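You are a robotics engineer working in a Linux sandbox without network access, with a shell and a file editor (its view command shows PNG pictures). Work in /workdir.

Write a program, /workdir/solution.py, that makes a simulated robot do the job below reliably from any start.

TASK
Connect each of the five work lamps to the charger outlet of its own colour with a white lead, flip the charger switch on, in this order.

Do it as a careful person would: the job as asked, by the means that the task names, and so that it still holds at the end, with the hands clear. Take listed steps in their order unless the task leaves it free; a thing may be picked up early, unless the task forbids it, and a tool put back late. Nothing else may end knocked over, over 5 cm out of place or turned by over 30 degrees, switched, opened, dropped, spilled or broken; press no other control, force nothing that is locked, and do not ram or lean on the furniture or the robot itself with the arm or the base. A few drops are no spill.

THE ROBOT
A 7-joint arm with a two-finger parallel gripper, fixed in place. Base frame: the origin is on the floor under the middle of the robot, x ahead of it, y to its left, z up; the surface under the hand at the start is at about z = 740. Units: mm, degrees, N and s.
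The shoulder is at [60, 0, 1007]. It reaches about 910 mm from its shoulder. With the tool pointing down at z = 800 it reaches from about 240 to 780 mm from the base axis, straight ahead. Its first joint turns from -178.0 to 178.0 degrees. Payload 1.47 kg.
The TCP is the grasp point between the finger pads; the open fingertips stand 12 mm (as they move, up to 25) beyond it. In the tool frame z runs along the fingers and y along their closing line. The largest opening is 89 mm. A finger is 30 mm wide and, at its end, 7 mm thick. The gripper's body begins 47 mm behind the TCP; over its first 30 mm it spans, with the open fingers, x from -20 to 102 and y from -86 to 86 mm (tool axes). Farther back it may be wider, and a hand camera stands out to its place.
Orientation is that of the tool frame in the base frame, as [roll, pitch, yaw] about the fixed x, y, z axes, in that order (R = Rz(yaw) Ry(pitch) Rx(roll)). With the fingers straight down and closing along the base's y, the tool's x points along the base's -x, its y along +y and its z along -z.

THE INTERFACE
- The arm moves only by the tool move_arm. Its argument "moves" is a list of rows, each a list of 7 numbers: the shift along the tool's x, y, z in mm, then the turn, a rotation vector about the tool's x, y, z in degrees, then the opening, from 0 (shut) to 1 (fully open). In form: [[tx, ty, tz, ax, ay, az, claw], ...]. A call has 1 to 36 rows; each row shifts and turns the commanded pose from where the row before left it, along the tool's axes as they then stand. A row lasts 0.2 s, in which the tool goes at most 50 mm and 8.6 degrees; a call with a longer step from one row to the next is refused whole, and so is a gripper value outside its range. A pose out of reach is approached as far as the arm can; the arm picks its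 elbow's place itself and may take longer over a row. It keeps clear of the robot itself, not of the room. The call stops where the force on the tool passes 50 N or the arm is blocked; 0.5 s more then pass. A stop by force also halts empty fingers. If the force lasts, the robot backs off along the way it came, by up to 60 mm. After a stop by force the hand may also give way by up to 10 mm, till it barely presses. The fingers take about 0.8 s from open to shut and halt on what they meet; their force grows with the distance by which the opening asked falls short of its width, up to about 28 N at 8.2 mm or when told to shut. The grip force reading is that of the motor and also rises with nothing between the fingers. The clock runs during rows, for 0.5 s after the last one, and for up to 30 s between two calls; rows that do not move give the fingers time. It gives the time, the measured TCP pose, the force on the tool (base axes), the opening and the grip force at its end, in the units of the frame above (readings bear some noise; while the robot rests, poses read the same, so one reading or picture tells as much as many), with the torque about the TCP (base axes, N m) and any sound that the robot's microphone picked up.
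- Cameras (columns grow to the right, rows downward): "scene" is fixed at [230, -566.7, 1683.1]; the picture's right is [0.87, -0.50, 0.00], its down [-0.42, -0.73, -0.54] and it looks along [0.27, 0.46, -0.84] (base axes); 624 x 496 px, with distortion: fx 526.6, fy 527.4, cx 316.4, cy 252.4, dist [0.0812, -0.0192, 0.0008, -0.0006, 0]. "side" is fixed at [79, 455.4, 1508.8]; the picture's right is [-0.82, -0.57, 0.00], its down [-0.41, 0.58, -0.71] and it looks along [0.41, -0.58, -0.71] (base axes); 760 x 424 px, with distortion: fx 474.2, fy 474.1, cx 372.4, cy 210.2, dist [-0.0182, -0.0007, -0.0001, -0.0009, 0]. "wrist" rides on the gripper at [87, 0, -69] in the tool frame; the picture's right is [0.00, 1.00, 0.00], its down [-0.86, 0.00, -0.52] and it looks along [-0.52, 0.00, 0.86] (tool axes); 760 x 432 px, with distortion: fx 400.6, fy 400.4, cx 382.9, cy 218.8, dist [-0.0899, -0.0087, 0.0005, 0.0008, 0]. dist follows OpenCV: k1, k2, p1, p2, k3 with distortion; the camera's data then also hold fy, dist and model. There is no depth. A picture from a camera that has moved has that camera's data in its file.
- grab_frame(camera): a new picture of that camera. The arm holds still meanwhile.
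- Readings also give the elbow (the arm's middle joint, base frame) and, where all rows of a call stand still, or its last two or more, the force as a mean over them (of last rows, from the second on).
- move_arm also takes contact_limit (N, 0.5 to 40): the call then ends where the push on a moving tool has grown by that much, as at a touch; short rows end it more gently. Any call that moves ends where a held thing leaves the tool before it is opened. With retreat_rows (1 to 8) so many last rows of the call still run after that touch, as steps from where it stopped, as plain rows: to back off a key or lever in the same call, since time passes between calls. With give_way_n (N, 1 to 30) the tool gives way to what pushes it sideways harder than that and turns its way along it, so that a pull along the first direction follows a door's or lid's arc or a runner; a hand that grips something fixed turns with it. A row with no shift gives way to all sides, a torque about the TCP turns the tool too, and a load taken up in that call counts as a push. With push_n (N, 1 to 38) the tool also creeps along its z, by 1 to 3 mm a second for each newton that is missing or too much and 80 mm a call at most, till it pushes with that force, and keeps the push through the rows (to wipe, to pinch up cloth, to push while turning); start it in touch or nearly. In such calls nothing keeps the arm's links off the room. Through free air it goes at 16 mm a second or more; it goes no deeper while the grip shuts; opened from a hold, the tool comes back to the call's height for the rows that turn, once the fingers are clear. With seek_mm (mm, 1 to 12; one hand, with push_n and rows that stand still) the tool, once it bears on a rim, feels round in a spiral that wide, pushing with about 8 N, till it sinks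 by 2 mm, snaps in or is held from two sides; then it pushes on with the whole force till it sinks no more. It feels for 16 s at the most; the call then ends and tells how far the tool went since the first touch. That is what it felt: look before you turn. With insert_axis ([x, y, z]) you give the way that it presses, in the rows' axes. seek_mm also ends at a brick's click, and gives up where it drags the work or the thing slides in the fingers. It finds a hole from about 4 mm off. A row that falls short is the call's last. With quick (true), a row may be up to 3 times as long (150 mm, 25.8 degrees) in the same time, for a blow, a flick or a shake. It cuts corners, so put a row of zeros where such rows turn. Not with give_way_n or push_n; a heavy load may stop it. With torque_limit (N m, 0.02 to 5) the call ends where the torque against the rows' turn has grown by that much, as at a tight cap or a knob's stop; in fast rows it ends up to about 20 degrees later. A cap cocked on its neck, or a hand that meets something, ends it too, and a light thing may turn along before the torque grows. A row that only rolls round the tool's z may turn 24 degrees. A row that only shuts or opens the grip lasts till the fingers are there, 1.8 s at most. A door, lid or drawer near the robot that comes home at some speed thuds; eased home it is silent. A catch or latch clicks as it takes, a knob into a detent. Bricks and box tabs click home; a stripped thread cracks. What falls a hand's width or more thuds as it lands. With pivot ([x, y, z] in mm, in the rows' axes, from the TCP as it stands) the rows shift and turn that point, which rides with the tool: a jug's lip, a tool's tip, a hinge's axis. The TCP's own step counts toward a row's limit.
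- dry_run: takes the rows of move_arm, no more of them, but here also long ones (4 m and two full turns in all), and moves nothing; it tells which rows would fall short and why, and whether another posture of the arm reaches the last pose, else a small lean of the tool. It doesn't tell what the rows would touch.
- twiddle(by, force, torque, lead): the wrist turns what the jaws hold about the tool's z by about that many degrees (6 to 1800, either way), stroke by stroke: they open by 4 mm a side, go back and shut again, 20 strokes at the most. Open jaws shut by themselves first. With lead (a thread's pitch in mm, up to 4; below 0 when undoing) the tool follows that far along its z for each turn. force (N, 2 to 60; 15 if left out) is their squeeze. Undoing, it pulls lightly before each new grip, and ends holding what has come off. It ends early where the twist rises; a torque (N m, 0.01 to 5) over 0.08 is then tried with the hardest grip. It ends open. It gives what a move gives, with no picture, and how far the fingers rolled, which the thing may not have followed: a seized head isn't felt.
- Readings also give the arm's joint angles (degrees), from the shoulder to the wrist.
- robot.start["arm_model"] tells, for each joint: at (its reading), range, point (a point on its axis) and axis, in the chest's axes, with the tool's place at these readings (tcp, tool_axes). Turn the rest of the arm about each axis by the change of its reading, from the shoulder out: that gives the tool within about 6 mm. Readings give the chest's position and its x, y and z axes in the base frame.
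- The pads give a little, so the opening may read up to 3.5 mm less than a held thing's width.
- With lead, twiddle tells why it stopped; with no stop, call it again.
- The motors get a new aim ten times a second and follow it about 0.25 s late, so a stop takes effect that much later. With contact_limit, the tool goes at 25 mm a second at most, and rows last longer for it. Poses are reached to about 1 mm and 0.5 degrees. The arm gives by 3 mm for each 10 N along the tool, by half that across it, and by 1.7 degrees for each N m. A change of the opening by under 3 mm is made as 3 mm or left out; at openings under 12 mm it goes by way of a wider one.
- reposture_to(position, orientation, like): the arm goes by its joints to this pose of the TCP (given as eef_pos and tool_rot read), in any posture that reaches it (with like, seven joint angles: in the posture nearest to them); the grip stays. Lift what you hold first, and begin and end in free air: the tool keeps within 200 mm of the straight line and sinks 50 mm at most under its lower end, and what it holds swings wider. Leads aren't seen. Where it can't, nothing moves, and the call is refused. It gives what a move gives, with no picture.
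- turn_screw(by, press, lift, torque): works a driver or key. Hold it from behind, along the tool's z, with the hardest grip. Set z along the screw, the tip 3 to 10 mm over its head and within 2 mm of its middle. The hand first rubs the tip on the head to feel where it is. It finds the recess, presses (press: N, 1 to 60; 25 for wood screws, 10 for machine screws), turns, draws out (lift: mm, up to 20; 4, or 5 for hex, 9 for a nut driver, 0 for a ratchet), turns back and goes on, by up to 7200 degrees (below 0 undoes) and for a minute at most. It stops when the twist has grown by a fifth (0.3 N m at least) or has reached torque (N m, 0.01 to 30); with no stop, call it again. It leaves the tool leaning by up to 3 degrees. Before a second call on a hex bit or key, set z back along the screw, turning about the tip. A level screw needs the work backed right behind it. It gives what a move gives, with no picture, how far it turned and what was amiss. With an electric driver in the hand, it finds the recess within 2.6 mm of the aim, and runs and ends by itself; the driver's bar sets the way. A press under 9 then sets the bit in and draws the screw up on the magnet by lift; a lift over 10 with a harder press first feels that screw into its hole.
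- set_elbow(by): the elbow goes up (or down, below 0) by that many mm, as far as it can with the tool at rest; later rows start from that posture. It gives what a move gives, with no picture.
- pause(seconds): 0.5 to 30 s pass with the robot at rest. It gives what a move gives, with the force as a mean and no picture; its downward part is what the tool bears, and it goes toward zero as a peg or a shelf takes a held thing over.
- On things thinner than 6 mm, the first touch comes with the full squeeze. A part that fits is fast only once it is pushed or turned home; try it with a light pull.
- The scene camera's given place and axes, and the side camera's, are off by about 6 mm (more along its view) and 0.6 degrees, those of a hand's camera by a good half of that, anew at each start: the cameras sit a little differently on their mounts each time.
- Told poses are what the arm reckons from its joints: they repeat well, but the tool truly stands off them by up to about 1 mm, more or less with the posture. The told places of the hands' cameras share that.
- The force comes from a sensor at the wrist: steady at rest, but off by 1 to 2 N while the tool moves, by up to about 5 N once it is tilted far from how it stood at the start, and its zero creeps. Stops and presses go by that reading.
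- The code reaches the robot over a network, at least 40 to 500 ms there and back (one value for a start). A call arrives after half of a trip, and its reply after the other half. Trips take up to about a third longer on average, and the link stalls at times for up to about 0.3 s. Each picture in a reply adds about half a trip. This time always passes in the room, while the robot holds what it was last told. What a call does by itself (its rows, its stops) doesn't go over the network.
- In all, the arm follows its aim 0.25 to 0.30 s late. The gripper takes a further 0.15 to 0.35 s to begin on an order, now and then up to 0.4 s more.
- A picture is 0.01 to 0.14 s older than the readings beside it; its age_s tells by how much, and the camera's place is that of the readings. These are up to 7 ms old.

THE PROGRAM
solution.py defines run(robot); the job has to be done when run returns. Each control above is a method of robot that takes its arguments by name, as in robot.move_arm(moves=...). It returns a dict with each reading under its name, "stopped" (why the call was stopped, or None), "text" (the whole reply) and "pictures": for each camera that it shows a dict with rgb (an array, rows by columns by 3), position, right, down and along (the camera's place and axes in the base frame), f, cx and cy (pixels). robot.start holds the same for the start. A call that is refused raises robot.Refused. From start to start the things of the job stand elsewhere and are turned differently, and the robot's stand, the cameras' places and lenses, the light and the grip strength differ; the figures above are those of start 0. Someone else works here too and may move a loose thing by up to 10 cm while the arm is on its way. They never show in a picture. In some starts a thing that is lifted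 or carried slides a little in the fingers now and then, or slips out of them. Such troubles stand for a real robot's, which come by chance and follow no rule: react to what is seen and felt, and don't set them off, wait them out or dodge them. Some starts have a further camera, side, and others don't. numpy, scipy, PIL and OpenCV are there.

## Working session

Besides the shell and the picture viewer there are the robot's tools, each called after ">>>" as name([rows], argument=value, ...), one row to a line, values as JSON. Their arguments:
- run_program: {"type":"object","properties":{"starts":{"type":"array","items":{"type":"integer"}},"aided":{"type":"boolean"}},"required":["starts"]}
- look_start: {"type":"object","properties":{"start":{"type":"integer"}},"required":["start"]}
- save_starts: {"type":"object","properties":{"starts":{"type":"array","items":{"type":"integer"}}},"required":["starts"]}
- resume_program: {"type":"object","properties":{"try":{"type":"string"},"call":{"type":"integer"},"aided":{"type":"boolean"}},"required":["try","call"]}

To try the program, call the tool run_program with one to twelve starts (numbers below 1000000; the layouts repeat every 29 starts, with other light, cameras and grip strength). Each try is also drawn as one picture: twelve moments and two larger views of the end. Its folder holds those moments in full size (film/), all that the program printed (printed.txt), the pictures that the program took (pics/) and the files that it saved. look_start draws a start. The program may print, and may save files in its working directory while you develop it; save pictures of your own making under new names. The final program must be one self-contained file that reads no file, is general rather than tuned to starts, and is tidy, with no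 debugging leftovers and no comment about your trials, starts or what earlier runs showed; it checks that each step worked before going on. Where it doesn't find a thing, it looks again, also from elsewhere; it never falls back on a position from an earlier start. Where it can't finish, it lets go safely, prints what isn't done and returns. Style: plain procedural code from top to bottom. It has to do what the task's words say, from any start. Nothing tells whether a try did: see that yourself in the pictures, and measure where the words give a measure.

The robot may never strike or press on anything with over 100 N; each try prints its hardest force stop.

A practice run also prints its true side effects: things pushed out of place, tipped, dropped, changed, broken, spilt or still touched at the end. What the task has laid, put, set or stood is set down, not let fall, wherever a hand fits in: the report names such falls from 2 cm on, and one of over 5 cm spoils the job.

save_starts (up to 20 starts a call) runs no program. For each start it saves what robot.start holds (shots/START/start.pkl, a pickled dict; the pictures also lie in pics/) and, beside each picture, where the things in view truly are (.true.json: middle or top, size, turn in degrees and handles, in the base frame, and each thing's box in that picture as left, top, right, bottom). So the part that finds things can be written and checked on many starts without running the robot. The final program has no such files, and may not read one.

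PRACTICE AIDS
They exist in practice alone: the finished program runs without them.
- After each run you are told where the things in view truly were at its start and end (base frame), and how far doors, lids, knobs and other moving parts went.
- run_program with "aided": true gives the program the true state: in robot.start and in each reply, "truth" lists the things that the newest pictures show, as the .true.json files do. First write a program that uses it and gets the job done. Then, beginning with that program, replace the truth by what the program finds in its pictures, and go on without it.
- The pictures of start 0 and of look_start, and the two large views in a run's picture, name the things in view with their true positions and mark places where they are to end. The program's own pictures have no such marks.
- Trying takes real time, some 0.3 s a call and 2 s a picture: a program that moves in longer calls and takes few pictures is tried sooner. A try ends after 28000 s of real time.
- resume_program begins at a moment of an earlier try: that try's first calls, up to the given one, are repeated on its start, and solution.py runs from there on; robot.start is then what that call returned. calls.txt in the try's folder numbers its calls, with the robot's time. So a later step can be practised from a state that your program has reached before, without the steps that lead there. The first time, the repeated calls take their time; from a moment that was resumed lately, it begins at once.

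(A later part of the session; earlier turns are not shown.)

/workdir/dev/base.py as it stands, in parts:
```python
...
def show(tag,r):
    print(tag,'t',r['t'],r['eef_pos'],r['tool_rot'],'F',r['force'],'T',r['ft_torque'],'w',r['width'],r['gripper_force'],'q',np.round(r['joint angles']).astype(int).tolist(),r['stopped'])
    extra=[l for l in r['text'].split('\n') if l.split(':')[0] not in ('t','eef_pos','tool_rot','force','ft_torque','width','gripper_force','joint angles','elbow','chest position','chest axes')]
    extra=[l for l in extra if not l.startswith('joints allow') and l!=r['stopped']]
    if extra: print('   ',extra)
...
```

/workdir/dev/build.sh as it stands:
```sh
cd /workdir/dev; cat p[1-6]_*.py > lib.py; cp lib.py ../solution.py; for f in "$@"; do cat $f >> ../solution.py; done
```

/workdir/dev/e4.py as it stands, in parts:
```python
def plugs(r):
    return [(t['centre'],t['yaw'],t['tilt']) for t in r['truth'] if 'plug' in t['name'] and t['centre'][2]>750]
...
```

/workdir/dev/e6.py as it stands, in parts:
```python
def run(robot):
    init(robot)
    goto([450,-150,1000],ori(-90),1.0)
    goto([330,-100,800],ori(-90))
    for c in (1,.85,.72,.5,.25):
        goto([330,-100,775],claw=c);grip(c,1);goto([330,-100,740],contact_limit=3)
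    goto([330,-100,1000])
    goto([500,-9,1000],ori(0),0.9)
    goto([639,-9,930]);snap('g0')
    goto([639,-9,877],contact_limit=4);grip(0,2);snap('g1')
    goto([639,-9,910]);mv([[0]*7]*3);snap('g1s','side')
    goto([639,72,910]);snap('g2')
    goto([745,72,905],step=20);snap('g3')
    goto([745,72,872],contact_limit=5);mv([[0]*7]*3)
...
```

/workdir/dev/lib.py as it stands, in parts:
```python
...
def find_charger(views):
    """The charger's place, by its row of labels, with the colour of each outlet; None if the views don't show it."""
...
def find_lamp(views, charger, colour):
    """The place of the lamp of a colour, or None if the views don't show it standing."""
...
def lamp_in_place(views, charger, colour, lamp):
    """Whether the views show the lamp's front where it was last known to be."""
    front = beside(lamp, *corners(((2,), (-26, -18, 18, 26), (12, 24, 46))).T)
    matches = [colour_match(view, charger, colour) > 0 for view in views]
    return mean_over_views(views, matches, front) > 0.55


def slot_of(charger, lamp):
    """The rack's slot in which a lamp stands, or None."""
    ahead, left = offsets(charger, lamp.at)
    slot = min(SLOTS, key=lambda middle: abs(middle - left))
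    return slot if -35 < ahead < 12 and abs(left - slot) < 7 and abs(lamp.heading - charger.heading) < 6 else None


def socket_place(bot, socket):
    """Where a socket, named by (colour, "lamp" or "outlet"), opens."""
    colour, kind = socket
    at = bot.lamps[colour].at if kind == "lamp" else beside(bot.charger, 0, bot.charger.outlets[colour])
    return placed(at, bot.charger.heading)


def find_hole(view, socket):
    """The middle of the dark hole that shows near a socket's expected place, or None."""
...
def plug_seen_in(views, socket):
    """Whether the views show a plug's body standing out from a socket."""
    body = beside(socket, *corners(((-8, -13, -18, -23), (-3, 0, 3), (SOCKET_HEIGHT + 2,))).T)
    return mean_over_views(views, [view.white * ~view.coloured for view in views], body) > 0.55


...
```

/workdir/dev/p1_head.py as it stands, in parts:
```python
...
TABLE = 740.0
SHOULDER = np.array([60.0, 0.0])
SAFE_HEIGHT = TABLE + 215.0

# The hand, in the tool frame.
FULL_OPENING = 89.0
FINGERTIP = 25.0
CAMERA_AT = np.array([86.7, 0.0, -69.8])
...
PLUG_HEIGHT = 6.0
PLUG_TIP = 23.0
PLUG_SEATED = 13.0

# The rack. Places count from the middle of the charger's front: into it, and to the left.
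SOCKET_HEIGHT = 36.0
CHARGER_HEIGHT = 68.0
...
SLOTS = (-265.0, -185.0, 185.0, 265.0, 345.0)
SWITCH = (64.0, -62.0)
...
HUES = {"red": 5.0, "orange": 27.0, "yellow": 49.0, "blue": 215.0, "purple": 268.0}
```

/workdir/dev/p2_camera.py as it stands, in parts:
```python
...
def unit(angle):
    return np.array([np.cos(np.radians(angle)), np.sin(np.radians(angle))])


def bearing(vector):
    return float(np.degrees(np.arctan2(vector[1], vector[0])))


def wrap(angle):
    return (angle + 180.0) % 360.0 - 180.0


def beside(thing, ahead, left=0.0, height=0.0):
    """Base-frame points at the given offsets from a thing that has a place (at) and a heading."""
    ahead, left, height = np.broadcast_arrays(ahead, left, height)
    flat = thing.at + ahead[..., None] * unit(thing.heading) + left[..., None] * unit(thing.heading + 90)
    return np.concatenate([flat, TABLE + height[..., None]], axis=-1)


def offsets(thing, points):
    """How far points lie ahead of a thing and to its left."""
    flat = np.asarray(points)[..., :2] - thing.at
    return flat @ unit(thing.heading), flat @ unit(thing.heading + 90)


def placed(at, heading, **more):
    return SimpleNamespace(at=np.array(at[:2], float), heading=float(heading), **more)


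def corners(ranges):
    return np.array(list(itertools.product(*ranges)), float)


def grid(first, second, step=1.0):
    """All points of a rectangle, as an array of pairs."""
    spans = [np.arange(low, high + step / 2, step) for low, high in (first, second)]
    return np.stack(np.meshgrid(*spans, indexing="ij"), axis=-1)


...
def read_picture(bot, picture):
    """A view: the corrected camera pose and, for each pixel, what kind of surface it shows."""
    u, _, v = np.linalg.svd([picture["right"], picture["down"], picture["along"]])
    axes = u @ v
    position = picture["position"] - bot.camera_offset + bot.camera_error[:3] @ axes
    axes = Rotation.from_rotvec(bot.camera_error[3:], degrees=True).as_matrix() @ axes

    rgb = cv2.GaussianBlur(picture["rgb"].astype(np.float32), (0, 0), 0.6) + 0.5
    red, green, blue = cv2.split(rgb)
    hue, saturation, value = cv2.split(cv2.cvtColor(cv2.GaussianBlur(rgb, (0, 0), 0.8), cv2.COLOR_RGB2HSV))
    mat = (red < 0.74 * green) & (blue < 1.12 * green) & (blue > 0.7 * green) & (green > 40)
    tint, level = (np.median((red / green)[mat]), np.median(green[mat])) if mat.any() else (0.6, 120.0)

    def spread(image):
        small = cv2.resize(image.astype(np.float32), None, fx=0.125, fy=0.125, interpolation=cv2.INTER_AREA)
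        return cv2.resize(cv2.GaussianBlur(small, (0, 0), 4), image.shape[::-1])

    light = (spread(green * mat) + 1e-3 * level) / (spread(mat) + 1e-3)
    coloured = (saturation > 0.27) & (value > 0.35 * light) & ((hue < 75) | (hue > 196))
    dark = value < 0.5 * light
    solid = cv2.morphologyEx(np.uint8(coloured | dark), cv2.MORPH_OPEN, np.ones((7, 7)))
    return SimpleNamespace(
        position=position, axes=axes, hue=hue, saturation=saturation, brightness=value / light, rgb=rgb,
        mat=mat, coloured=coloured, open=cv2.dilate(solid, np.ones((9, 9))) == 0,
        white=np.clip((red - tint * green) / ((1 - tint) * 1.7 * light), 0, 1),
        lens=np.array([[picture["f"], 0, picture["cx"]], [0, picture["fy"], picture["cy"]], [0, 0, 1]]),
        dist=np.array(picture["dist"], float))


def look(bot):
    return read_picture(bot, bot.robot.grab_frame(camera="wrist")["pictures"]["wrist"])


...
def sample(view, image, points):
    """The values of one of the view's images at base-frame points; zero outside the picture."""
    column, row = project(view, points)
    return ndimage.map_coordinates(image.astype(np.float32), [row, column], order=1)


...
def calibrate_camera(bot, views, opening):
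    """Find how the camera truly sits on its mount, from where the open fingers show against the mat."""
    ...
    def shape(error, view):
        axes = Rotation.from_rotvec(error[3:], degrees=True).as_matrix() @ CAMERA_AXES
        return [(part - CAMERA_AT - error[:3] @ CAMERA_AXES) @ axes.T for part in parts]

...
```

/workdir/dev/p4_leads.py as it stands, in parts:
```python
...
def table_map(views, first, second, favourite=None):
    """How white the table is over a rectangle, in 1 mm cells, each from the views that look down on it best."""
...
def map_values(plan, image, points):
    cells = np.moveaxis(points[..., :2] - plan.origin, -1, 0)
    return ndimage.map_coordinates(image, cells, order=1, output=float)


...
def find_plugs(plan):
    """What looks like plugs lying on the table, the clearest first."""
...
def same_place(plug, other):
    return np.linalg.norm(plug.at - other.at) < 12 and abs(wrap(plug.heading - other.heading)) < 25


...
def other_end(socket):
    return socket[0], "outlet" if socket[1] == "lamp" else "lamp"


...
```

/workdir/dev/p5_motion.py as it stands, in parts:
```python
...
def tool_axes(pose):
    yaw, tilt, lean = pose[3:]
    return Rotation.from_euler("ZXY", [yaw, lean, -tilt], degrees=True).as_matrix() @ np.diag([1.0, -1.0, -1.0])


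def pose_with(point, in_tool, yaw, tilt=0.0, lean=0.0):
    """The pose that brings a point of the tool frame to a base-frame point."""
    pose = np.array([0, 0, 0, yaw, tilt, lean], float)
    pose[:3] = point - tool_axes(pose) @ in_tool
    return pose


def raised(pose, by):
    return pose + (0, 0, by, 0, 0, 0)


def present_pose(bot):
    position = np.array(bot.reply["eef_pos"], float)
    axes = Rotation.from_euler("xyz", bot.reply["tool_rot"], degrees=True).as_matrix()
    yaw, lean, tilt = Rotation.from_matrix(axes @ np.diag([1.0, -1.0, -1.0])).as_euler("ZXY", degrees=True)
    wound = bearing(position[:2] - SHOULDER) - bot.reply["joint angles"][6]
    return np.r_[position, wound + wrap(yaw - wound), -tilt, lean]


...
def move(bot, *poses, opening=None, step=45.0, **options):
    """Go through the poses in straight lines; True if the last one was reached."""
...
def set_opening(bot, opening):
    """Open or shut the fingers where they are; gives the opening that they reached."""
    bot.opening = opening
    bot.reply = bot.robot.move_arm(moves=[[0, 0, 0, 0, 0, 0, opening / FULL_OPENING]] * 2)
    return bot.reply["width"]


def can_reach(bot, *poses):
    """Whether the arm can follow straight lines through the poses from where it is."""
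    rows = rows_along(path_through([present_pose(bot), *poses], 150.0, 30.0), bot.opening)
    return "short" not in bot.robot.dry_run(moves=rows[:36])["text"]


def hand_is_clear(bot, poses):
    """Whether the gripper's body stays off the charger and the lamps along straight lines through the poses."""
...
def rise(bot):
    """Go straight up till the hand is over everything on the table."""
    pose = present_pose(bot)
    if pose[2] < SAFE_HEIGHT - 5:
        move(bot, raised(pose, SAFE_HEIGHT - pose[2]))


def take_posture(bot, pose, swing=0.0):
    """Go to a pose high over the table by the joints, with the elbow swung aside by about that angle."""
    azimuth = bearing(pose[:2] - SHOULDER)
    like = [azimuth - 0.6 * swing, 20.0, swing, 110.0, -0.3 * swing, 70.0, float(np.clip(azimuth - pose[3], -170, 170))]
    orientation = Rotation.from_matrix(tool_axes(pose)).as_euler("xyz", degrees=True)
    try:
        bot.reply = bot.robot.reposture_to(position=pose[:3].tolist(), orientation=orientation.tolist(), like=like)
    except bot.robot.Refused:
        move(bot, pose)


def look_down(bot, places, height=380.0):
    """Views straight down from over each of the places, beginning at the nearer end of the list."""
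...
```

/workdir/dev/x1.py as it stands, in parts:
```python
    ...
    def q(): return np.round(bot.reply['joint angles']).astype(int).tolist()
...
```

```bash
cd /workdir/dev
python3 - <<'E'
s=open('p5_motion.py').read()
s=s.replace('''    return "short" not in bot.robot.dry_run(moves=rows[:36])["text"]''','''    return "would fall short" not in bot.robot.dry_run(moves=rows[:36])["text"]''')
s=s.replace('''def take_posture(bot, pose, swing=0.0):
    """Go to a pose high over the table by the joints, with the elbow swung aside by about that angle."""
    azimuth = bearing(pose[:2] - SHOULDER)
    like = [azimuth - 0.6 * swing, 20.0, swing, 110.0, -0.3 * swing, 70.0, float(np.clip(azimuth - pose[3], -170, 170))]
''','''def overwind(pose):
    """By how much a pose would turn the wrist's last joint past its end, were the elbow upright."""
    return max(abs(bearing(pose[:2] - SHOULDER) - pose[3]) - 175, 0.0)


def take_posture(bot, pose):
    """Go by the joints to a pose high over the table, with the elbow upright."""
    azimuth = bearing(pose[:2] - SHOULDER)
    like = [azimuth, 10.0, 0.0, 110.0, 0.0, 70.0, float(np.clip(azimuth - pose[3], -170, 170))]
''')
open('p5_motion.py','w').write(s)
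E
cat > p6_job.py <<'E'
# ---------------------------------------------------------------- the rack and its lamps

def locate_charger(bot):
    """Sweep the table for the charger; the first pictures also serve to calibrate the camera."""
    for reach in (700.0, 540.0, 820.0):
        views = look_down(bot, [(reach, left) for left in (-300.0, -70.0, 160.0)])
        if not bot.camera_error.any():
            calibrate_camera(bot, views, bot.reply["width"])
            views = [read_picture(bot, view.picture) for view in views]
        bot.charger = find_charger(views)
        if bot.charger:
            return True
    return False


def locate_lamps(bot):
    """Find all lamps that stand on the table: from over the rack, then from before and behind it."""
    bot.lamps = {}
    for ahead in (45.0, -130.0, 150.0):
        views = look_down(bot, beside(bot.charger, ahead, (-235.0, 30.0, 280.0)))
        for colour in HUES:
            lamp = bot.lamps.get(colour) or find_lamp(views, bot.charger, colour)
            if lamp:
                bot.lamps[colour] = lamp
        if len(bot.lamps) == len(HUES):
            return


def lamp_grip(lamp):
    """The pose that holds a lamp by the top of its upright, with the fingers slanting to reach far."""
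    return pose_with(beside(lamp, 75, 0, 117), (0, 0, 20), lamp.heading, 35.0)


def lower_into_slot(bot, slot):
    """Lower the held lamp till it stands on the table in the slot, stepping off the guides and the rail."""
    ahead, left = -10.0, slot
    for _ in range(6):
        pose = lamp_grip(placed(beside(bot.charger, ahead, left), bot.charger.heading))
        above = max(present_pose(bot)[2] - pose[2], 0.0)
        move(bot, raised(pose, above))
        if bot.reply["width"] < 55:
            return False
        free = np.array(bot.reply["ft_torque"])
        move(bot, raised(pose, -4), contact_limit=10)
        above = present_pose(bot)[2] - pose[2]
        if above < 7:
            return True
        twist = (np.array(bot.reply["ft_torque"]) - free)[:2] @ unit(bot.charger.heading)
        if above > 25:
            ahead -= 12
        else:
            left -= 2.0 * np.sign(twist)
        move(bot, raised(present_pose(bot), 5))
    return False


def return_lamp(bot, colour, slot):
    """Stand a lamp in a slot, where the rail backs it while its plug is pushed in."""
    lamp = bot.lamps[colour]
    lamp = find_lamp(look_down(bot, beside(lamp, 35, (-70.0, 70.0)), 340.0), bot.charger, colour)
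    if lamp is None:
        return
    grip = lamp_grip(lamp)
    target = lamp_grip(placed(beside(bot.charger, -10, slot), bot.charger.heading))
    move(bot, raised(grip, 90), opening=77.0)
    if move(bot, raised(grip, 45)) and move(bot, grip, contact_limit=8) and set_opening(bot, 0.0) > 55:
        behind = offsets(bot.charger, lamp.at)[0] > 30
        front = lamp_grip(placed(beside(bot.charger, -110, slot), bot.charger.heading))
        if behind:
            way = [raised(grip, 80), raised(lamp_grip(placed(beside(bot.charger, 110, slot), bot.charger.heading)), 80), raised(target, 80)]
        else:
            way = [raised(grip, 30), raised(front, 30), raised(target, 30)]
        move(bot, *way, step=20.0)
        if not lower_into_slot(bot, slot) and bot.reply["width"] > 55:
            move(bot, raised(target, 30), raised(front, 30), step=20.0)
            move(bot, raised(front, -4), contact_limit=10)
    set_opening(bot, 76.0)
    rise(bot)


def arrange_lamps(bot):
    """Find the lamps, and put those that stand outside the rack's slots into free ones near their outlets."""
    for _ in range(6):
        locate_lamps(bot)
        slots = {colour: slot_of(bot.charger, lamp) for colour, lamp in bot.lamps.items()}
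        astray = [colour for colour, slot in slots.items() if slot is None]
        free = [slot for slot in SLOTS if slot not in slots.values()]
        if not astray:
            return
        rows, columns = linear_sum_assignment([[(slot - bot.charger.outlets[colour]) ** 2 for slot in free] for colour in astray])
        for row, column in zip(rows, columns):
            return_lamp(bot, astray[row], free[column])


# ---------------------------------------------------------------- plugging in

def survey(bot, wider=False):
    """Look over the table before the rack, and forget the plugs that are no longer in their sockets."""
    places = list(beside(bot.charger, -150.0, (-330.0, -110.0, 110.0, 330.0)))
    if wider:
        places += list(beside(bot.charger, -290.0, (420.0, 210.0, 0.0, -210.0, -420.0)))
    views = look_down(bot, places)
    if not all(lamp_in_place(views, bot.charger, colour, lamp) for colour, lamp in bot.lamps.items()):
        arrange_lamps(bot)
        views = look_down(bot, places)
    bot.plugged = [socket for socket in bot.plugged if plug_seen_in(views, socket_place(bot, socket))]
    return views


def plug_grip(plug, yaw):
    """The pose that takes a lying plug a little behind its middle, with the fingertips just over the table."""
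    return np.r_[beside(plug, -GRIP_BACK, 0, FINGERTIP + 1.5), yaw, 0.0, 0.0]


def plug_pose(socket, gap, in_hand, yaw, lean):
    """The pose that holds a plug before a socket, with this gap between its tip and the face."""
    return pose_with(beside(socket, -PLUG_TIP - gap, 0, SOCKET_HEIGHT), in_hand, yaw, 0.0, lean)


def wrist_plans(bot, plug, socket):
    """The ways (effort, yaw at the plug, yaw at the socket) in which the wrist can take a plug to a socket."""
    plans = []
    for final in (socket.heading + 180, socket.heading - 180):
        for extra in (-360, 0, 360):
            turn = wrap(socket.heading - plug.heading) + extra
            grip = plug_grip(plug, final - turn)
            strain = max(overwind(grip), overwind(np.r_[beside(socket, -20), final]))
            if abs(turn) < 215 and strain < 21 and hand_is_clear(bot, [grip]):
                plans.append((abs(turn) + 2 * strain, final - turn, final))
    return sorted(plans)


def choose_plug(bot, leads):
    """The loose plug to move next and its socket: a begun lead first, else the one nearest to the rack."""
    for lead in leads:
        if lead.socket:
            return lead.plugs[0], other_end(lead.socket)
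    colours = [colour for colour in bot.lamps if (colour, "lamp") not in bot.plugged and (colour, "outlet") not in bot.plugged]
    options = []
    for lead, colour in itertools.product(leads, colours):
        ways = []
        for (first, second), kind in itertools.product(((0, 1), (1, 0)), ("lamp", "outlet")):
            plug, other = lead.plugs[first], lead.plugs[second]
            socket, partner = socket_place(bot, (colour, kind)), socket_place(bot, other_end((colour, kind)))
            turning = lead.turning * (second - first) + wrap(partner.heading - other.heading) - wrap(socket.heading - plug.heading)
            looped = abs(turning + 180 * np.sign(offsets(socket, partner.at)[1])) > 180
            effort = 1.3 * np.linalg.norm(plug.at - socket.at) + np.linalg.norm(other.at - partner.at) + 200 * looped
            effort += 250 * (not wrist_plans(bot, plug, socket)) + 100 * (not wrist_plans(bot, other, partner))
            effort += 150 * bot.failures.count((colour, kind))
            ways.append((effort, plug, (colour, kind)))
        options.append(min(ways, key=lambda way: way[0]))
    if not options:
        return None, None
    efforts = np.reshape([option[0] for option in options], (len(leads), len(colours)))
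    pairs = zip(*linear_sum_assignment(efforts ** 2))
    row, column = max(pairs, key=lambda pair: sum(offsets(bot.charger, plug.at)[0] for plug in leads[pair[0]].plugs))
    return options[row * len(colours) + column][1:]


def look_at_plug(bot, plug, yaw):
    """Go over a plug and look at it closely; gives the plug and the map round it, or None if it has gone."""
    hover = raised(plug_grip(plug, yaw), 65)
    take_posture(bot, raised(hover, SAFE_HEIGHT - hover[2]))
    if not move(bot, hover, opening=30.0):
        return None, None
    plan = table_map([look(bot)], *np.transpose([plug.at - 70, plug.at + 70]))
    return next((found for found in find_plugs(plan) if same_place(found, plug)), None), plan


def take_plug(bot, plug, plan, yaw):
    """Grip a plug from over it; gives the place of its middle in the tool frame, or None."""
    landing = beside(plug, *corners((np.arange(-22, 11, 2), (-20, -17, -14, -11, 11, 14, 17, 20))).T)
    cluttered = (map_values(plan, plan.white, landing) > 0.5).sum() > 2
    grip = raised(plug_grip(plug, yaw), 3.5 * cluttered)
    move(bot, raised(grip, 16), opening=23.0)
    move(bot, grip, contact_limit=6)
    if present_pose(bot)[2] > grip[2] + 4 or not 9.5 < set_opening(bot, 0.0) < 14:
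        return None
    pose = present_pose(bot)
    ahead = (beside(plug, 0) - pose[:3]) @ tool_axes(pose)[:, 0]
    return np.array([ahead, 0.0, pose[2] - TABLE - PLUG_HEIGHT])


def carry_way(bot, start, end):
    """Poses from one place to another at carrying height, backing off from the rack where the turning hand needs it."""
    start, end = (np.r_[pose[:2], CARRY_HEIGHT, pose[3:]] for pose in (start, end))
    for room in (0.0, 70.0, 130.0):
        way = [start]
        for pose in (start, end):
            excess = max(offsets(bot.charger, pose)[0] + room, 0.0)
            way.append(pose - np.r_[excess * unit(bot.charger.heading), 0, 0, 0, 0])
        if hand_is_clear(bot, way + [end]):
            break
    return way + [end]


def holds_plug(bot):
    return bot.reply["width"] > 8


def lay_aside(bot, in_hand, near, yaw):
    """Lay the held plug on a free spot before the rack, not far from a given place."""
    clutter = ndimage.uniform_filter(bot.plan.white + ~bot.plan.seen, 64)
    spots = beside(bot.charger, *grid((-260, -100), (-300, 340), 10.0).reshape(-1, 2).T, PLUG_HEIGHT)
    spot = spots[np.argmin(2500 * map_values(bot.plan, clutter, spots) + np.linalg.norm(spots[:, :2] - near, axis=1))]
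    pose = pose_with(spot, in_hand, yaw)
    move(bot, *carry_way(bot, present_pose(bot), pose), raised(pose, 18), step=25.0)
    if holds_plug(bot):
        move(bot, raised(pose, -1), contact_limit=4)


def push_home(bot, socket, in_hand, yaw, lean):
    """From before a socket, aim at its hole and push the held plug in; True if it snapped home."""
    hole = None
    for side in (0.0, 5.0, -5.0):
        move(bot, plug_pose(placed(beside(socket, 0, side), socket.heading), 22, in_hand, yaw, lean))
        hole = find_hole(look(bot), placed(beside(socket, 0, side), socket.heading))
        if hole or not holds_plug(bot):
            break
    if hole is None:
        return False
    for gap in (5, 3):
        move(bot, plug_pose(hole, gap, in_hand, yaw, lean))
    move(bot, plug_pose(placed(beside(socket, 0, offsets(socket, hole.at)[1]), socket.heading), -20, in_hand, yaw, lean), contact_limit=22, step=3.0)
    for force in (20, 32):
        if "snap" in bot.reply["text"] or not holds_plug(bot):
            break
        bot.reply = bot.robot.move_arm(moves=[[0, 0, 0, 0, 0, 0, 0]] * 5, push_n=force, seek_mm=5, insert_axis=[-1, 0, 0])
    if "snap" in bot.reply["text"]:
        return True
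    move(bot, plug_pose(hole, 25, in_hand, yaw, lean), step=10.0)
    return False


def plug_in(bot, plug, name):
    """Take a plug to the named socket. A plug that lies awkwardly or doesn't go in is laid aside for a new grip."""
    socket = socket_place(bot, name)
    plans = wrist_plans(bot, plug, socket)
    if plans:
        _, yaw, final = plans[0]
    else:
        turn = wrap(socket.heading - plug.heading)
        yaws = [wrap(plug.heading + side) + extra for side in (180, 0) for extra in (-360, 0, 360)]
        yaw = min(yaws, key=lambda yaw: 1000 * (not hand_is_clear(bot, [plug_grip(plug, yaw)])) + max(abs(yaw), abs(yaw + turn)))
        final = float(np.clip(yaw + turn, -180, 180))
    found, plan = look_at_plug(bot, plug, yaw)
    if found is None:
        return False
    yaw += wrap(found.heading - plug.heading)
    grip = plug_grip(found, yaw)

    lean = None
    for size in (0.0, 8.0, 15.0, 22.0) if plans else ():
        trial = -np.sign(socket.at[1]) * size
        before, beyond = (plug_pose(socket, gap, (-GRIP_BACK, 0, FINGERTIP - 5), final, trial) for gap in (50, -22))
        if can_reach(bot, grip, *carry_way(bot, grip, before), before, beyond):
            lean = trial
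            break

    done = False
    in_hand = take_plug(bot, found, plan, yaw)
    if in_hand is not None:
        if lean is not None:
            way = carry_way(bot, grip, plug_pose(socket, 50, in_hand, final, lean))
            move(bot, *way, plug_pose(socket, 30, in_hand, final, lean), step=25.0)
            done = holds_plug(bot) and push_home(bot, socket, in_hand, final, lean)
        if not done and holds_plug(bot):
            lay_aside(bot, in_hand, beside(socket, -110)[:2], final)
    set_opening(bot, 22.0)
    pose = present_pose(bot)
    move(bot, pose - np.r_[45 * tool_axes(pose)[:, 2], 0, 0, 0])
    return done


def connect_lamps(bot):
    """Move plug after plug, looking anew before each, till every lamp is joined to its outlet."""
    blind = 0
    while len(bot.failures) < 25 and blind < 4:
        views = survey(bot, wider=blind > 0)
        if len(bot.plugged) == 2 * len(HUES):
            return
        plug, socket = choose_plug(bot, find_leads(bot, views))
        blind = blind + 1 if plug is None else 0
        if plug is not None:
            (bot.plugged if plug_in(bot, plug, socket) else bot.failures).append(socket)


# ---------------------------------------------------------------- the switch

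def switch_is_on(bot):
    """Whether the switch's black knob shows nearer to the pilot light than to its off place."""
    view = look_down(bot, [beside(bot.charger, SWITCH[0] - 10, SWITCH[1] - 7)], 330.0)[0]
    lefts = SWITCH[1] + np.arange(-24.0, 10.1, 0.5)
    flanks = [sample(view, view.brightness, beside(bot.charger, SWITCH[0] + side, lefts, 86)) for side in (-5.5, 5.5)]
    dark = np.minimum(*flanks) < 0.7
    return dark.any() and lefts[dark].mean() < SWITCH[1] - 9


def switch_on(bot):
    """Slide the switch over with the edge of the shut fingers."""
    for force in (16, 28, 40):
        start, end = (pose_with(beside(bot.charger, SWITCH[0], SWITCH[1] + left, CHARGER_HEIGHT + 8), (0, 0, FINGERTIP),
                                bot.charger.heading + 90, 0.0, -25.0) for left in (33, -2))
        take_posture(bot, raised(start, SAFE_HEIGHT - start[2]))
        set_opening(bot, 0.0)
        if move(bot, raised(start, 25)) and move(bot, start, contact_limit=6):
            move(bot, end, contact_limit=force, step=3.0)
            move(bot, start)
        if switch_is_on(bot):
            return True
    return False


def run(robot):
    start = robot.start
    axes = Rotation.from_euler("xyz", start["tool_rot"], degrees=True).as_matrix()
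    bot = SimpleNamespace(
        robot=robot, reply=start, opening=FULL_OPENING, camera_error=np.zeros(6),
        camera_offset=start["pictures"]["wrist"]["position"] - np.array(start["eef_pos"]) - axes @ CAMERA_AT,
        charger=None, lamps={}, leads=[], plugs=[], plan=None, plugged=[], failures=[])

    if not locate_charger(bot):
        print("Not done: the charger wasn't found.")
        return
    arrange_lamps(bot)
    connect_lamps(bot)
    missing = [colour for colour in HUES if not {(colour, "lamp"), (colour, "outlet")} <= set(bot.plugged)]
    if missing:
        print("Not done: these lamps aren't connected, so the charger stays off:", ", ".join(missing))
    elif not switch_on(bot):
        print("Not done: all lamps are connected, but the charger isn't switched on.")
    else:
        print("Done: all five lamps are connected and the charger is on.")
    rise(bot)
E
python3 - <<'E'
s=open('p1_head.py').read()
s=s.replace("SAFE_HEIGHT = TABLE + 215.0\n","SAFE_HEIGHT = TABLE + 215.0\nCARRY_HEIGHT = TABLE + 82.0\n").replace("PLUG_SEATED = 13.0\n","PLUG_SEATED = 13.0\nGRIP_BACK = 6.0\n")
open('p1_head.py','w').write(s)
s=open('p2_camera.py').read()
s=s.replace("position=position, axes=axes, hue=hue, saturation=saturation, brightness=value / light, rgb=rgb,","picture=picture, position=position, axes=axes, hue=hue, saturation=saturation, brightness=value / light,")
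open('p2_camera.py','w').write(s)
E
cat > dbg.py <<'E'


# ======== debugging wrapper (dev only)
import pickle, time as _time
np.set_printoptions(precision=1, suppress=True, linewidth=200)
_LOG = open('log.txt', 'w'); _N = [0]; _B = [None]; _K = [0]; _EV = []
def _log(*a):
    print(_N[0], *a, file=_LOG); _LOG.flush()
def _f(x):
    if isinstance(x, SimpleNamespace):
        if hasattr(x, 'at'): return '<%.1f %.1f h%.1f%s>' % (*x.at, x.heading, ' s%.2f' % x.score if hasattr(x, 'score') else '')
        if hasattr(x, 'turning'): return 'L(%s %s c%.0f t%.0f)' % (_f(x.plugs), x.socket, x.cost, x.turning)
        return '.'
    if isinstance(x, (list, tuple)): return '[' + ' '.join(_f(v) for v in x) + ']'
    if isinstance(x, (float, np.floating)): return '%.1f' % x
    return str(x)
def _wrap(name, quiet=None):
    fn = globals()[name]
    def w(*a, **k):
        r = fn(*a, **k)
        if quiet is None or r != quiet: _log('  ', name, _f([v for v in a if v is not _B[0]]), '->', _f(r))
        if name in ('plug_in', 'return_lamp', 'switch_on'): _EV.append((_N[0], name, a[2] if name == 'plug_in' else a[1:], r))
        return r
    globals()[name] = w
for _n in 'find_charger find_lamp find_leads choose_plug look_at_plug take_plug find_hole push_home plug_in lay_aside return_lamp lower_into_slot switch_is_on switch_on'.split(): _wrap(_n)
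for _n in 'lamp_in_place plug_seen_in can_reach'.split(): _wrap(_n, True)
_fl = find_leads
def find_leads(bot, views):
    r = _fl(bot, views); plan = bot.plan
    im = cv2.cvtColor(np.uint8(plan.white * 255), cv2.COLOR_GRAY2BGR); im[~plan.seen] = (60, 0, 0)
    im = np.ascontiguousarray(im[::-1, ::-1]); H, W = im.shape[:2]
    px = lambda q: (int(W - 1 - (q[1] - plan.origin[1])), int(H - 1 - (q[0] - plan.origin[0])))
    for p in bot.plugs:
        cv2.arrowedLine(im, px(p.at), px(p.at + 30 * unit(p.heading)), (0, 0, 255), 1, tipLength=.3); cv2.putText(im, '%.2f' % p.score, px(p.at + [9, 0]), 0, .4, (0, 255, 255), 1)
    for l in r: cv2.line(im, px(l.plugs[0].at), px(socket_place(bot, l.socket).at if l.socket else l.plugs[1].at), (0, 255, 0), 1)
    cv2.imwrite('map_%03d.png' % _N[0], im[70:, 130:-130])
    return r
_look = look
def look(bot):
    _B[0] = bot; v = _look(bot)
    pickle.dump({k: x for k, x in vars(bot).items() if k not in ('robot', 'plan', 'reply')}, open('bot_%03d.pkl' % _N[0], 'wb'))
    return v
class _Robot:
    def __init__(s, r): s._r = r; s.start = r.start; s.Refused = r.Refused
    def __getattr__(s, n):
        def call(**k):
            _N[0] += 1
            try: r = getattr(s._r, n)(**k)
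            except s.Refused as e:
                _log(n, 'REFUSED', e); raise
            if n == 'grab_frame': _log('pic')
            elif n == 'dry_run': _log('dry', r['text'][:110])
            else:
                ex = [l for l in r['text'].split('\n') if l.split(':')[0] not in ('t', 'eef_pos', 'tool_rot', 'force', 'ft_torque', 'width', 'gripper_force', 'joint angles', 'elbow', 'chest position', 'chest axes') and not l.startswith('joints allow')]
                _log(n[:4], len(k.get('moves', ())), {a: b for a, b in k.items() if a in ('contact_limit', 'push_n')} or '', 't%.0f' % r['t'], present_pose(SimpleNamespace(reply=r)), 'F', r['force'], 'T', r['ft_torque'], 'w', r['width'], 'j3', round(r['joint angles'][2]), 'j7', round(r['joint angles'][6]), ' | '.join(ex))
            return r
        return call
_run = run
def run(robot):
    t0 = _time.time()
    try: _run(_Robot(robot))
    finally:
        print(' '.join('%d:%s%s' % (n, a[0][0] + a[1][0].upper() if k == 'plug_in' else k[:6], '' if r or k == 'return_lamp' else '!') for n, k, a, r in _EV), 'real %.0fs' % (_time.time() - t0))
E
bash build.sh dbg.py; python3 -c "import lib"
```

```text
(no output)
```

>>> run_program(starts=[0])

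```text
start 0: the program ran to its end; ended at 554 s after 301 calls; force stops 0; side effects: none; picture: runs/011_start0/film.png
truly, at the start (base frame, mm): charging lead middle [438.0, 249.0, 742.0]; charging plug middle [464.0, 123.0, 746.0], turned -84.0 degrees; charging plug middle [505.0, 139.0, 746.0], turned -56.0 degrees; charging lead middle [640.0, 249.0, 742.0]; charging plug middle [589.0, 141.0, 746.0], turned 12.0 degrees; charging plug middle [627.0, 118.0, 746.0], turned 74.0 degrees; charging lead middle [543.0, -87.0, 742.0]; charging plug middle [580.0, 36.0, 746.0], turned -108.0 degrees; charging plug middle [619.0, 16.0, 746.0], turned -127.0 degrees; charging lead middle [555.0, -328.0, 742.0]; charging plug middle [573.0, -232.0, 746.0], turned -163.0 degrees; charging plug middle [615.0, -217.0, 746.0], turned 57.0 degrees; charging lead middle [567.0, -473.0, 742.0]; charging plug middle [561.0, -344.0, 746.0], turned -172.0 degrees; charging plug middle [605.0, -350.0, 746.0], turned -107.0 degrees; charger switch middle [739.0, -176.0, 818.0], slid to 0.0 (shut 0.0, open 14.0)
truly, at the end (base frame, mm): charging lead middle [560.0, 78.0, 759.0]; charging plug middle [662.0, -71.0, 776.0], turned 47.0 degrees; charging plug middle [652.0, 231.0, 775.0], turned 167.0 degrees; charging lead middle [566.0, 13.0, 759.0]; charging plug middle [662.0, -27.0, 776.0], turned -41.0 degrees; charging plug middle [663.0, 150.0, 776.0], turned 92.0 degrees; charging lead middle [553.0, -34.0, 755.0]; charging plug middle [662.0, 70.0, 776.0], turned 109.0 degrees; charging plug middle [662.0, -159.0, 776.0], turned 161.0 degrees; charging lead middle [553.0, -188.0, 757.0]; charging plug middle [662.0, -115.0, 776.0], turned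 154.0 degrees; charging plug middle [663.0, -300.0, 776.0], turned 139.0 degrees; charging lead middle [544.0, -297.0, 756.0]; charging plug middle [662.0, -203.0, 776.0], turned 152.0 degrees; charging plug middle [662.0, -380.0, 776.0], turned 114.0 degrees; charger switch middle [739.0, -190.0, 818.0], slid to 14.0 (shut 0.0, open 14.0)
truly, parts that move: charger switch slides from 0 (shut) to 14 (open) mm: 0 at the start, 0 to 14 on the way, 14 at the end
Not done: all lamps are connected, but the charger isn't switched on.
36:bO 61:bL 86:rL 111:rO 136:pL 161:pO 186:oL 211:oO 236:yL 261:yO 301:switch! real 1942s
```

```bash
cd /workdir/runs/011_start0; sed -n 1,75p log.txt | cut -c1-220; grep -n "push_n\|snap" log.txt | cut -c1-260
```

```text
1 repo 0  t4 [ 662.4  160.3 1015.1    0.1   31.2    0.2] F [-1.0, 0.1, -0.2] T [-0.01, -0.17, -0.03] w 88.8 j3 30 j7 34 
2 move 2  t5 [ 661.9  159.8 1015.5    0.1   31.    -0.3] F [-1.1, 0.0, -0.6] T [0.0, -0.18, -0.02] w 88.8 j3 30 j7 34 
3 pic
4 move 7  t8 [ 660.   -70.6 1014.8   -0.2   31.3    0.1] F [-1.2, 0.4, -0.4] T [-0.03, -0.18, -0.04] w 88.8 j3 23 j7 -10 
5 pic
6 move 7  t11 [ 662.9 -298.6 1015.2    0.3   31.1    0.1] F [-1.2, 0.0, -0.4] T [0.0, -0.2, -0.03] w 88.8 j3 20 j7 -38 
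7 pic
7    find_charger [[. . .]] -> <674.7 -115.1 h0.1 s0.96>
8 move 3  t14 [ 681.2 -351.2 1014.9   -0.2   31.     0.1] F [-1.1, -0.1, -0.4] T [0.03, -0.18, 0.0] w 88.8 j3 18 j7 -39 
9 pic
10 move 7  t17 [ 681.1  -84.1 1016.3   -0.    31.1   -0.2] F [-1.0, 0.1, -0.2] T [0.0, -0.16, -0.02] w 88.8 j3 20 j7 -10 
11 pic
12 move 7  t19 [ 681.1  165.  1015.7   -0.    31.1   -0.2] F [-1.0, 0.0, -0.4] T [-0.01, -0.18, -0.03] w 88.8 j3 22 j7 33 
13 pic
13    find_lamp [[. . .] <674.7 -115.1 h0.1 s0.96> red] -> <675.2 70.0 h0.2 s0.73>
13    find_lamp [[. . .] <674.7 -115.1 h0.1 s0.96> orange] -> <675.8 -379.3 h0.2 s0.79>
13    find_lamp [[. . .] <674.7 -115.1 h0.1 s0.96> yellow] -> <675.1 228.6 h0.4 s0.51>
13    find_lamp [[. . .] <674.7 -115.1 h0.1 s0.96> blue] -> <675.1 149.8 h0.4 s0.77>
13    find_lamp [[. . .] <674.7 -115.1 h0.1 s0.96> purple] -> <675.7 -299.9 h0.1 s0.77>
14 move 6  t26 [ 486.5  213.4 1015.5    0.1   30.9    0.2] F [-0.9, -0.2, -0.7] T [0.03, -0.19, -0.01] w 88.8 j3 29 j7 37 
15 pic
16 move 6  t28 [ 485.9   -5.4 1015.3   -0.2   31.3    0.1] F [-1.0, 0.0, -0.7] T [0.02, -0.19, -0.02] w 88.8 j3 -3 j7 1 
17 pic
18 move 6  t30 [ 487.7 -224.6 1015.3    0.1   31.    -0.1] F [-0.9, 0.1, -0.4] T [-0.01, -0.16, -0.04] w 88.8 j3 -36 j7 -37 
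19 pic
20 move 6  t32 [ 486.8 -445.5 1015.7    0.1   31.1   -0.1] F [-0.6, -0.1, -0.4] T [0.02, -0.12, -0.02] w 88.8 j3 -56 j7 -81 
21 pic
21    find_leads [[. . . .]] -> [L([<619.4 15.3 h63.0 s0.98> <580.4 35.3 h63.0 s0.96>] None c2 t-182) L([<574.4 -232.7 h109.5 s0.95> <614.9 -216.7 h109.5 s0.94>] None c4 t-184) L([<504.9 138.8 h-69.0 s0.96> <463.9 122.8 
21    choose_plug [[L([<619.4 15.3 h63.0 s0.98> <580.4 35.3 h63.0 s0.96>] None c2 t-182) L([<574.4 -232.7 h109.5 s0.95> <614.9 -216.7 h109.5 s0.94>] None c4 t-184) L([<504.9 138.8 h-69.0 s0.96> <463.9 122.8 h-69.0 s0.96>
22 repo 0  t45 [592.4 146.8 954.6  60.2  -0.1   0. ] F [0.1, 0.5, 0.2] T [-0.05, 0.01, 0.0] w 88.8 j3 1 j7 -44 
23 move 4  t47 [592.4 146.4 831.7  59.6   0.2   0.3] F [0.1, 0.3, 0.2] T [-0.05, 0.03, 0.0] w 29.6 j3 2 j7 -44 
24 pic
24    look_at_plug [<589.4 141.3 h-120.0 s0.97> 60.0] -> [<588.4 140.8 h-121.5 s0.96> .]
25 dry every row is in reach
26 move 3  t48 [591.8 145.5 782.9  58.7  -0.1  -0.4] F [-0.1, 0.2, 0.1] T [-0.02, -0.02, -0.01] w 22.6 j3 1 j7 -42 
27 move 2 {'contact_limit': 6} t50 [591.3 145.8 766.9  58.7  -0.2   0.1] F [-0.3, 0.2, -0.1] T [-0.01, -0.03, 0.0] w 22.6 j3 2 j7 -43 
28 move 2  t52 [591.2 145.7 767.   58.7  -0.2   0.2] F [-0.1, 0.3, 0.0] T [-0.03, 0.01, 0.0] w 11.8 j3 2 j7 -43 mean force: [-0.04, 0.19, 0.01]
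28    take_plug [<588.4 140.8 h-121.5 s0.96> . 58.5] -> [-5.5  0.  21. ]
29 move 24  t57 [615.5 -26.9 795.8 179.8  -0.2  -0.1] F [0.1, 0.3, 0.1] T [-0.03, 0.01, 0.0] w 11.8 j3 18 j7 -174 
30 move 2  t58 [624.6 -27.7 797.5 180.3  -0.3  -0.1] F [0.0, 0.2, 0.0] T [-0.01, 0.01, -0.01] w 11.8 j3 18 j7 -174 
31 pic
31    find_hole [. <674.6 -27.1 h0.1>] -> <671.5 -26.9 h0.1 s0.62>
32 move 2  t60 [637.6 -26.3 796.9 179.8   0.4   0.1] F [-0.1, -0.1, 0.1] T [0.03, -0.01, -0.01] w 11.8 j3 18 j7 -174 
33 move 2  t61 [640.3 -27.7 796.9 180.2  -0.3  -0.1] F [-0.2, 0.1, -0.1] T [0.0, -0.03, -0.01] w 11.8 j3 18 j7 -174 
34 move 10 {'contact_limit': 22} t63 [656.6 -26.8 797.  180.2   0.9  -0. ] F [-0.4, 0.4, 0.4] T [0.0, 0.01, 0.01] w 11.8 j3 18 j7 -174 heard: snap | stopped in row 10: the force on the tool changed by as much as was aske
34    push_home [<674.6 -27.1 h0.1> [-5.5  0.  21. ] 180.1 0.0] -> True
35 move 2  t65 [656.6 -26.8 796.9 180.2   0.9  -0. ] F [0.4, -0.1, 0.1] T [0.03, 0.05, 0.01] w 21.8 j3 18 j7 -174 mean force: [0.07, 0.11, -0.01]
36 move 2  t66 [657.4 -26.8 842.2 180.2   0.9  -0. ] F [0.0, 0.1, 0.1] T [-0.01, 0.01, 0.0] w 21.8 j3 19 j7 -175 
36    plug_in [<589.4 141.3 h-120.0 s0.97> [blue outlet]] -> True
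37 move 4  t67 [657.4 -27.4 955.1 180.2   0.9  -0. ] F [0.1, 0.3, -0.3] T [-0.04, 0.01, 0.0] w 21.8 j3 25 j7 -175 
38 repo 0  t72 [ 485.7  214.5 1015.9   -0.2   31.1    0. ] F [-0.9, -0.1, -0.8] T [0.03, -0.17, -0.01] w 21.8 j3 5 j7 48 
39 move 2  t74 [ 486.6  215.1 1014.7    0.2   31.1    0. ] F [-0.9, 0.0, -0.8] T [0.0, -0.18, -0.02] w 88.8 j3 5 j7 48 
40 pic
41 move 6  t76 [ 486.5   -5.6 1015.3    0.3   31.1    0.1] F [-1.2, 0.0, -0.6] T [0.01, -0.21, -0.02] w 88.8 j3 -22 j7 15 
42 pic
43 move 6  t78 [ 485.7 -225.5 1016.     0.    31.     0. ] F [-1.1, 0.2, -0.9] T [-0.01, -0.23, -0.03] w 88.8 j3 -56 j7 -19 
44 pic
45 move 6  t80 [ 486.3 -445.3 1016.4   -0.1   31.1   -0.1] F [-0.9, 0.0, -0.4] T [0.02, -0.17, -0.03] w 88.8 j3 -105 j7 -41 
46 pic
46    find_leads [[. . . .]] -> [L([<620.0 16.2 h63.0 s0.86> <580.5 35.7 h63.0 s0.86>] None c2 t-182) L([<505.0 139.2 h-69.0 s0.87> <463.5 122.7 h-70.5 s0.84>] None c3 t180) L([<634.5 115.2 h-72.0 s0.96>] ('blue', 'outle
46    choose_plug [[L([<620.0 16.2 h63.0 s0.86> <580.5 35.7 h63.0 s0.86>] None c2 t-182) L([<505.0 139.2 h-69.0 s0.87> <463.5 122.7 h-70.5 s0.84>] None c3 t180) L([<634.5 115.2 h-72.0 s0.96>] ('blue', 'outlet') c2 t0) L(
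47 repo 0  t96 [632.3 120.6 954.6 107.8   0.   -0.2] F [0.5, 0.5, 0.3] T [-0.07, 0.07, 0.01] w 88.8 j3 2 j7 -95 
48 move 4  t98 [632.6 120.9 832.6 108.1  -0.    0.4] F [0.2, 0.0, -0.1] T [0.01, 0.03, 0.01] w 30.3 j3 3 j7 -95 
49 pic
49    look_at_plug [<634.5 115.2 h-72.0 s0.96> 108.0] -> [<634.0 114.2 h-72.0 s0.96> .]
50 dry every row is in reach
51 move 3  t100 [632.7 119.9 781.2 108.1  -0.   -0.2] F [0.2, 0.2, 0.2] T [-0.02, 0.03, 0.01] w 23.3 j3 3 j7 -95 
52 move 2 {'contact_limit': 6} t102 [631.3 120.2 766.8 108.1  -0.   -0.2] F [0.0, 0.3, 0.0] T [-0.03, 0.0, 0.0] w 23.3 j3 3 j7 -95 
53 move 2  t103 [632.2 119.7 766.9 108.1  -0.   -0.2] F [-0.1, 0.0, 0.2] T [0.0, -0.02, 0.0] w 11.8 j3 3 j7 -95 mean force: [-0.03, 0.11, 0.14]
53    take_plug [<634.0 114.2 h-72.0 s0.96> . 108.0] -> [-5.8  0.  20.9]
54 move 18  t107 [616.3 149.6 797.2 180.    0.2   0.1] F [0.4, 0.3, -0.1] T [-0.04, 0.06, 0.01] w 11.8 j3 16 j7 -157 
55 move 2  t108 [624.1 150.3 797.1 180.    0.2   0.1] F [0.2, 0.1, -0.1] T [0.0, 0.04, -0.01] w 11.8 j3 16 j7 -158 
56 pic
56    find_hole [. <675.1 149.8 h0.1>] -> <671.5 150.1 h0.1 s0.61>
57 move 2  t110 [638.1 149.7 797.4 180.   -0.1  -0.4] F [-0.2, 0.0, -0.1] T [0.01, 0.0, 0.0] w 11.8 j3 16 j7 -158 
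45:34 move 10 {'contact_limit': 22} t63 [656.6 -26.8 797.  180.2   0.9  -0. ] F [-0.4, 0.4, 0.4] T [0.0, 0.01, 0.01] w 11.8 j3 18 j7 -174 heard: snap | stopped in row 10: the force on the tool changed by as much as was asked; the commanded pose now lies on the
77:59 move 10 {'contact_limit': 22} t114 [657.8 150.3 797.2 180.2   0.9   0.4] F [-1.1, -0.4, 0.2] T [0.02, 0.02, -0.01] w 11.8 j3 15 j7 -159 heard: snap | stopped in row 10: the force on the tool changed by as much as was asked; the commanded pose now lies on
109:84 move 10 {'contact_limit': 22} t163 [ 656.4   70.   796.7 -180.     0.8   -0. ] F [-1.5, 0.1, 0.8] T [-0.03, -0.02, 0.01] w 11.8 j3 -27 j7 173 heard: snap | stopped in row 10: the force on the tool changed by as much as was asked; the commanded pose now 
141:109 move 10 {'contact_limit': 22} t207 [ 658.1 -158.8  796.8 -180.     1.1    0. ] F [-0.6, 0.2, 0.0] T [-0.02, 0.01, -0.01] w 11.8 j3 -18 j7 157 heard: snap | stopped in row 10: the force on the tool changed by as much as was asked; the commanded pose now
173:134 move 11 {'contact_limit': 22} t255 [ 657.6 -299.8  797.1 -180.1    0.8   -0.1] F [-1.2, 0.9, 0.3] T [-0.01, 0.06, -0.01] w 11.8 j3 -20 j7 145 heard: snap | stopped in row 11: the force on the tool changed by as much as was asked; the commanded pose now
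205:159 move 10 {'contact_limit': 22} t305 [ 655.2 -114.9  797.7 -180.1    0.5   -0.1] F [-0.4, 0.6, 0.3] T [-0.03, 0.07, 0.02] w 11.8 j3 -16 j7 162 heard: snap | stopped in row 10: the force on the tool changed by as much as was asked; the commanded pose now 
237:184 move 10 {'contact_limit': 22} t348 [ 656.9 -380.2  796.6 -180.1    1.    -0.7] F [-3.5, 2.3, 1.6] T [0.0, 0.07, 0.07] w 11.8 j3 -16 j7 142 heard: snap | stopped in row 10: the force on the tool changed by as much as was asked; the commanded pose now li
269:209 move 10 {'contact_limit': 22} t394 [ 657.3 -202.8  796.  -180.1    0.7   -0.4] F [-0.6, 0.2, 0.6] T [-0.06, 0.05, 0.0] w 11.8 j3 -15 j7 154 heard: snap | stopped in row 10: the force on the tool changed by as much as was asked; the commanded pose now l
301:234 move 10 {'contact_limit': 22} t438 [657.4 230.8 796.3 180.2   0.7   0.5] F [-19.7, -4.3, 6.7] T [-0.12, 0.12, -0.23] w 11.8 j3 18 j7 -150 heard: snap
333:259 move 10 {'contact_limit': 22} t483 [655.9 -70.5 796.6 180.    0.7   0.1] F [-0.8, 0.1, 0.1] T [-0.03, 0.03, -0.01] w 11.8 j3 27 j7 -173 heard: snap | stopped in row 10: the force on the tool changed by as much as was asked; the commanded pose now lies 
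```

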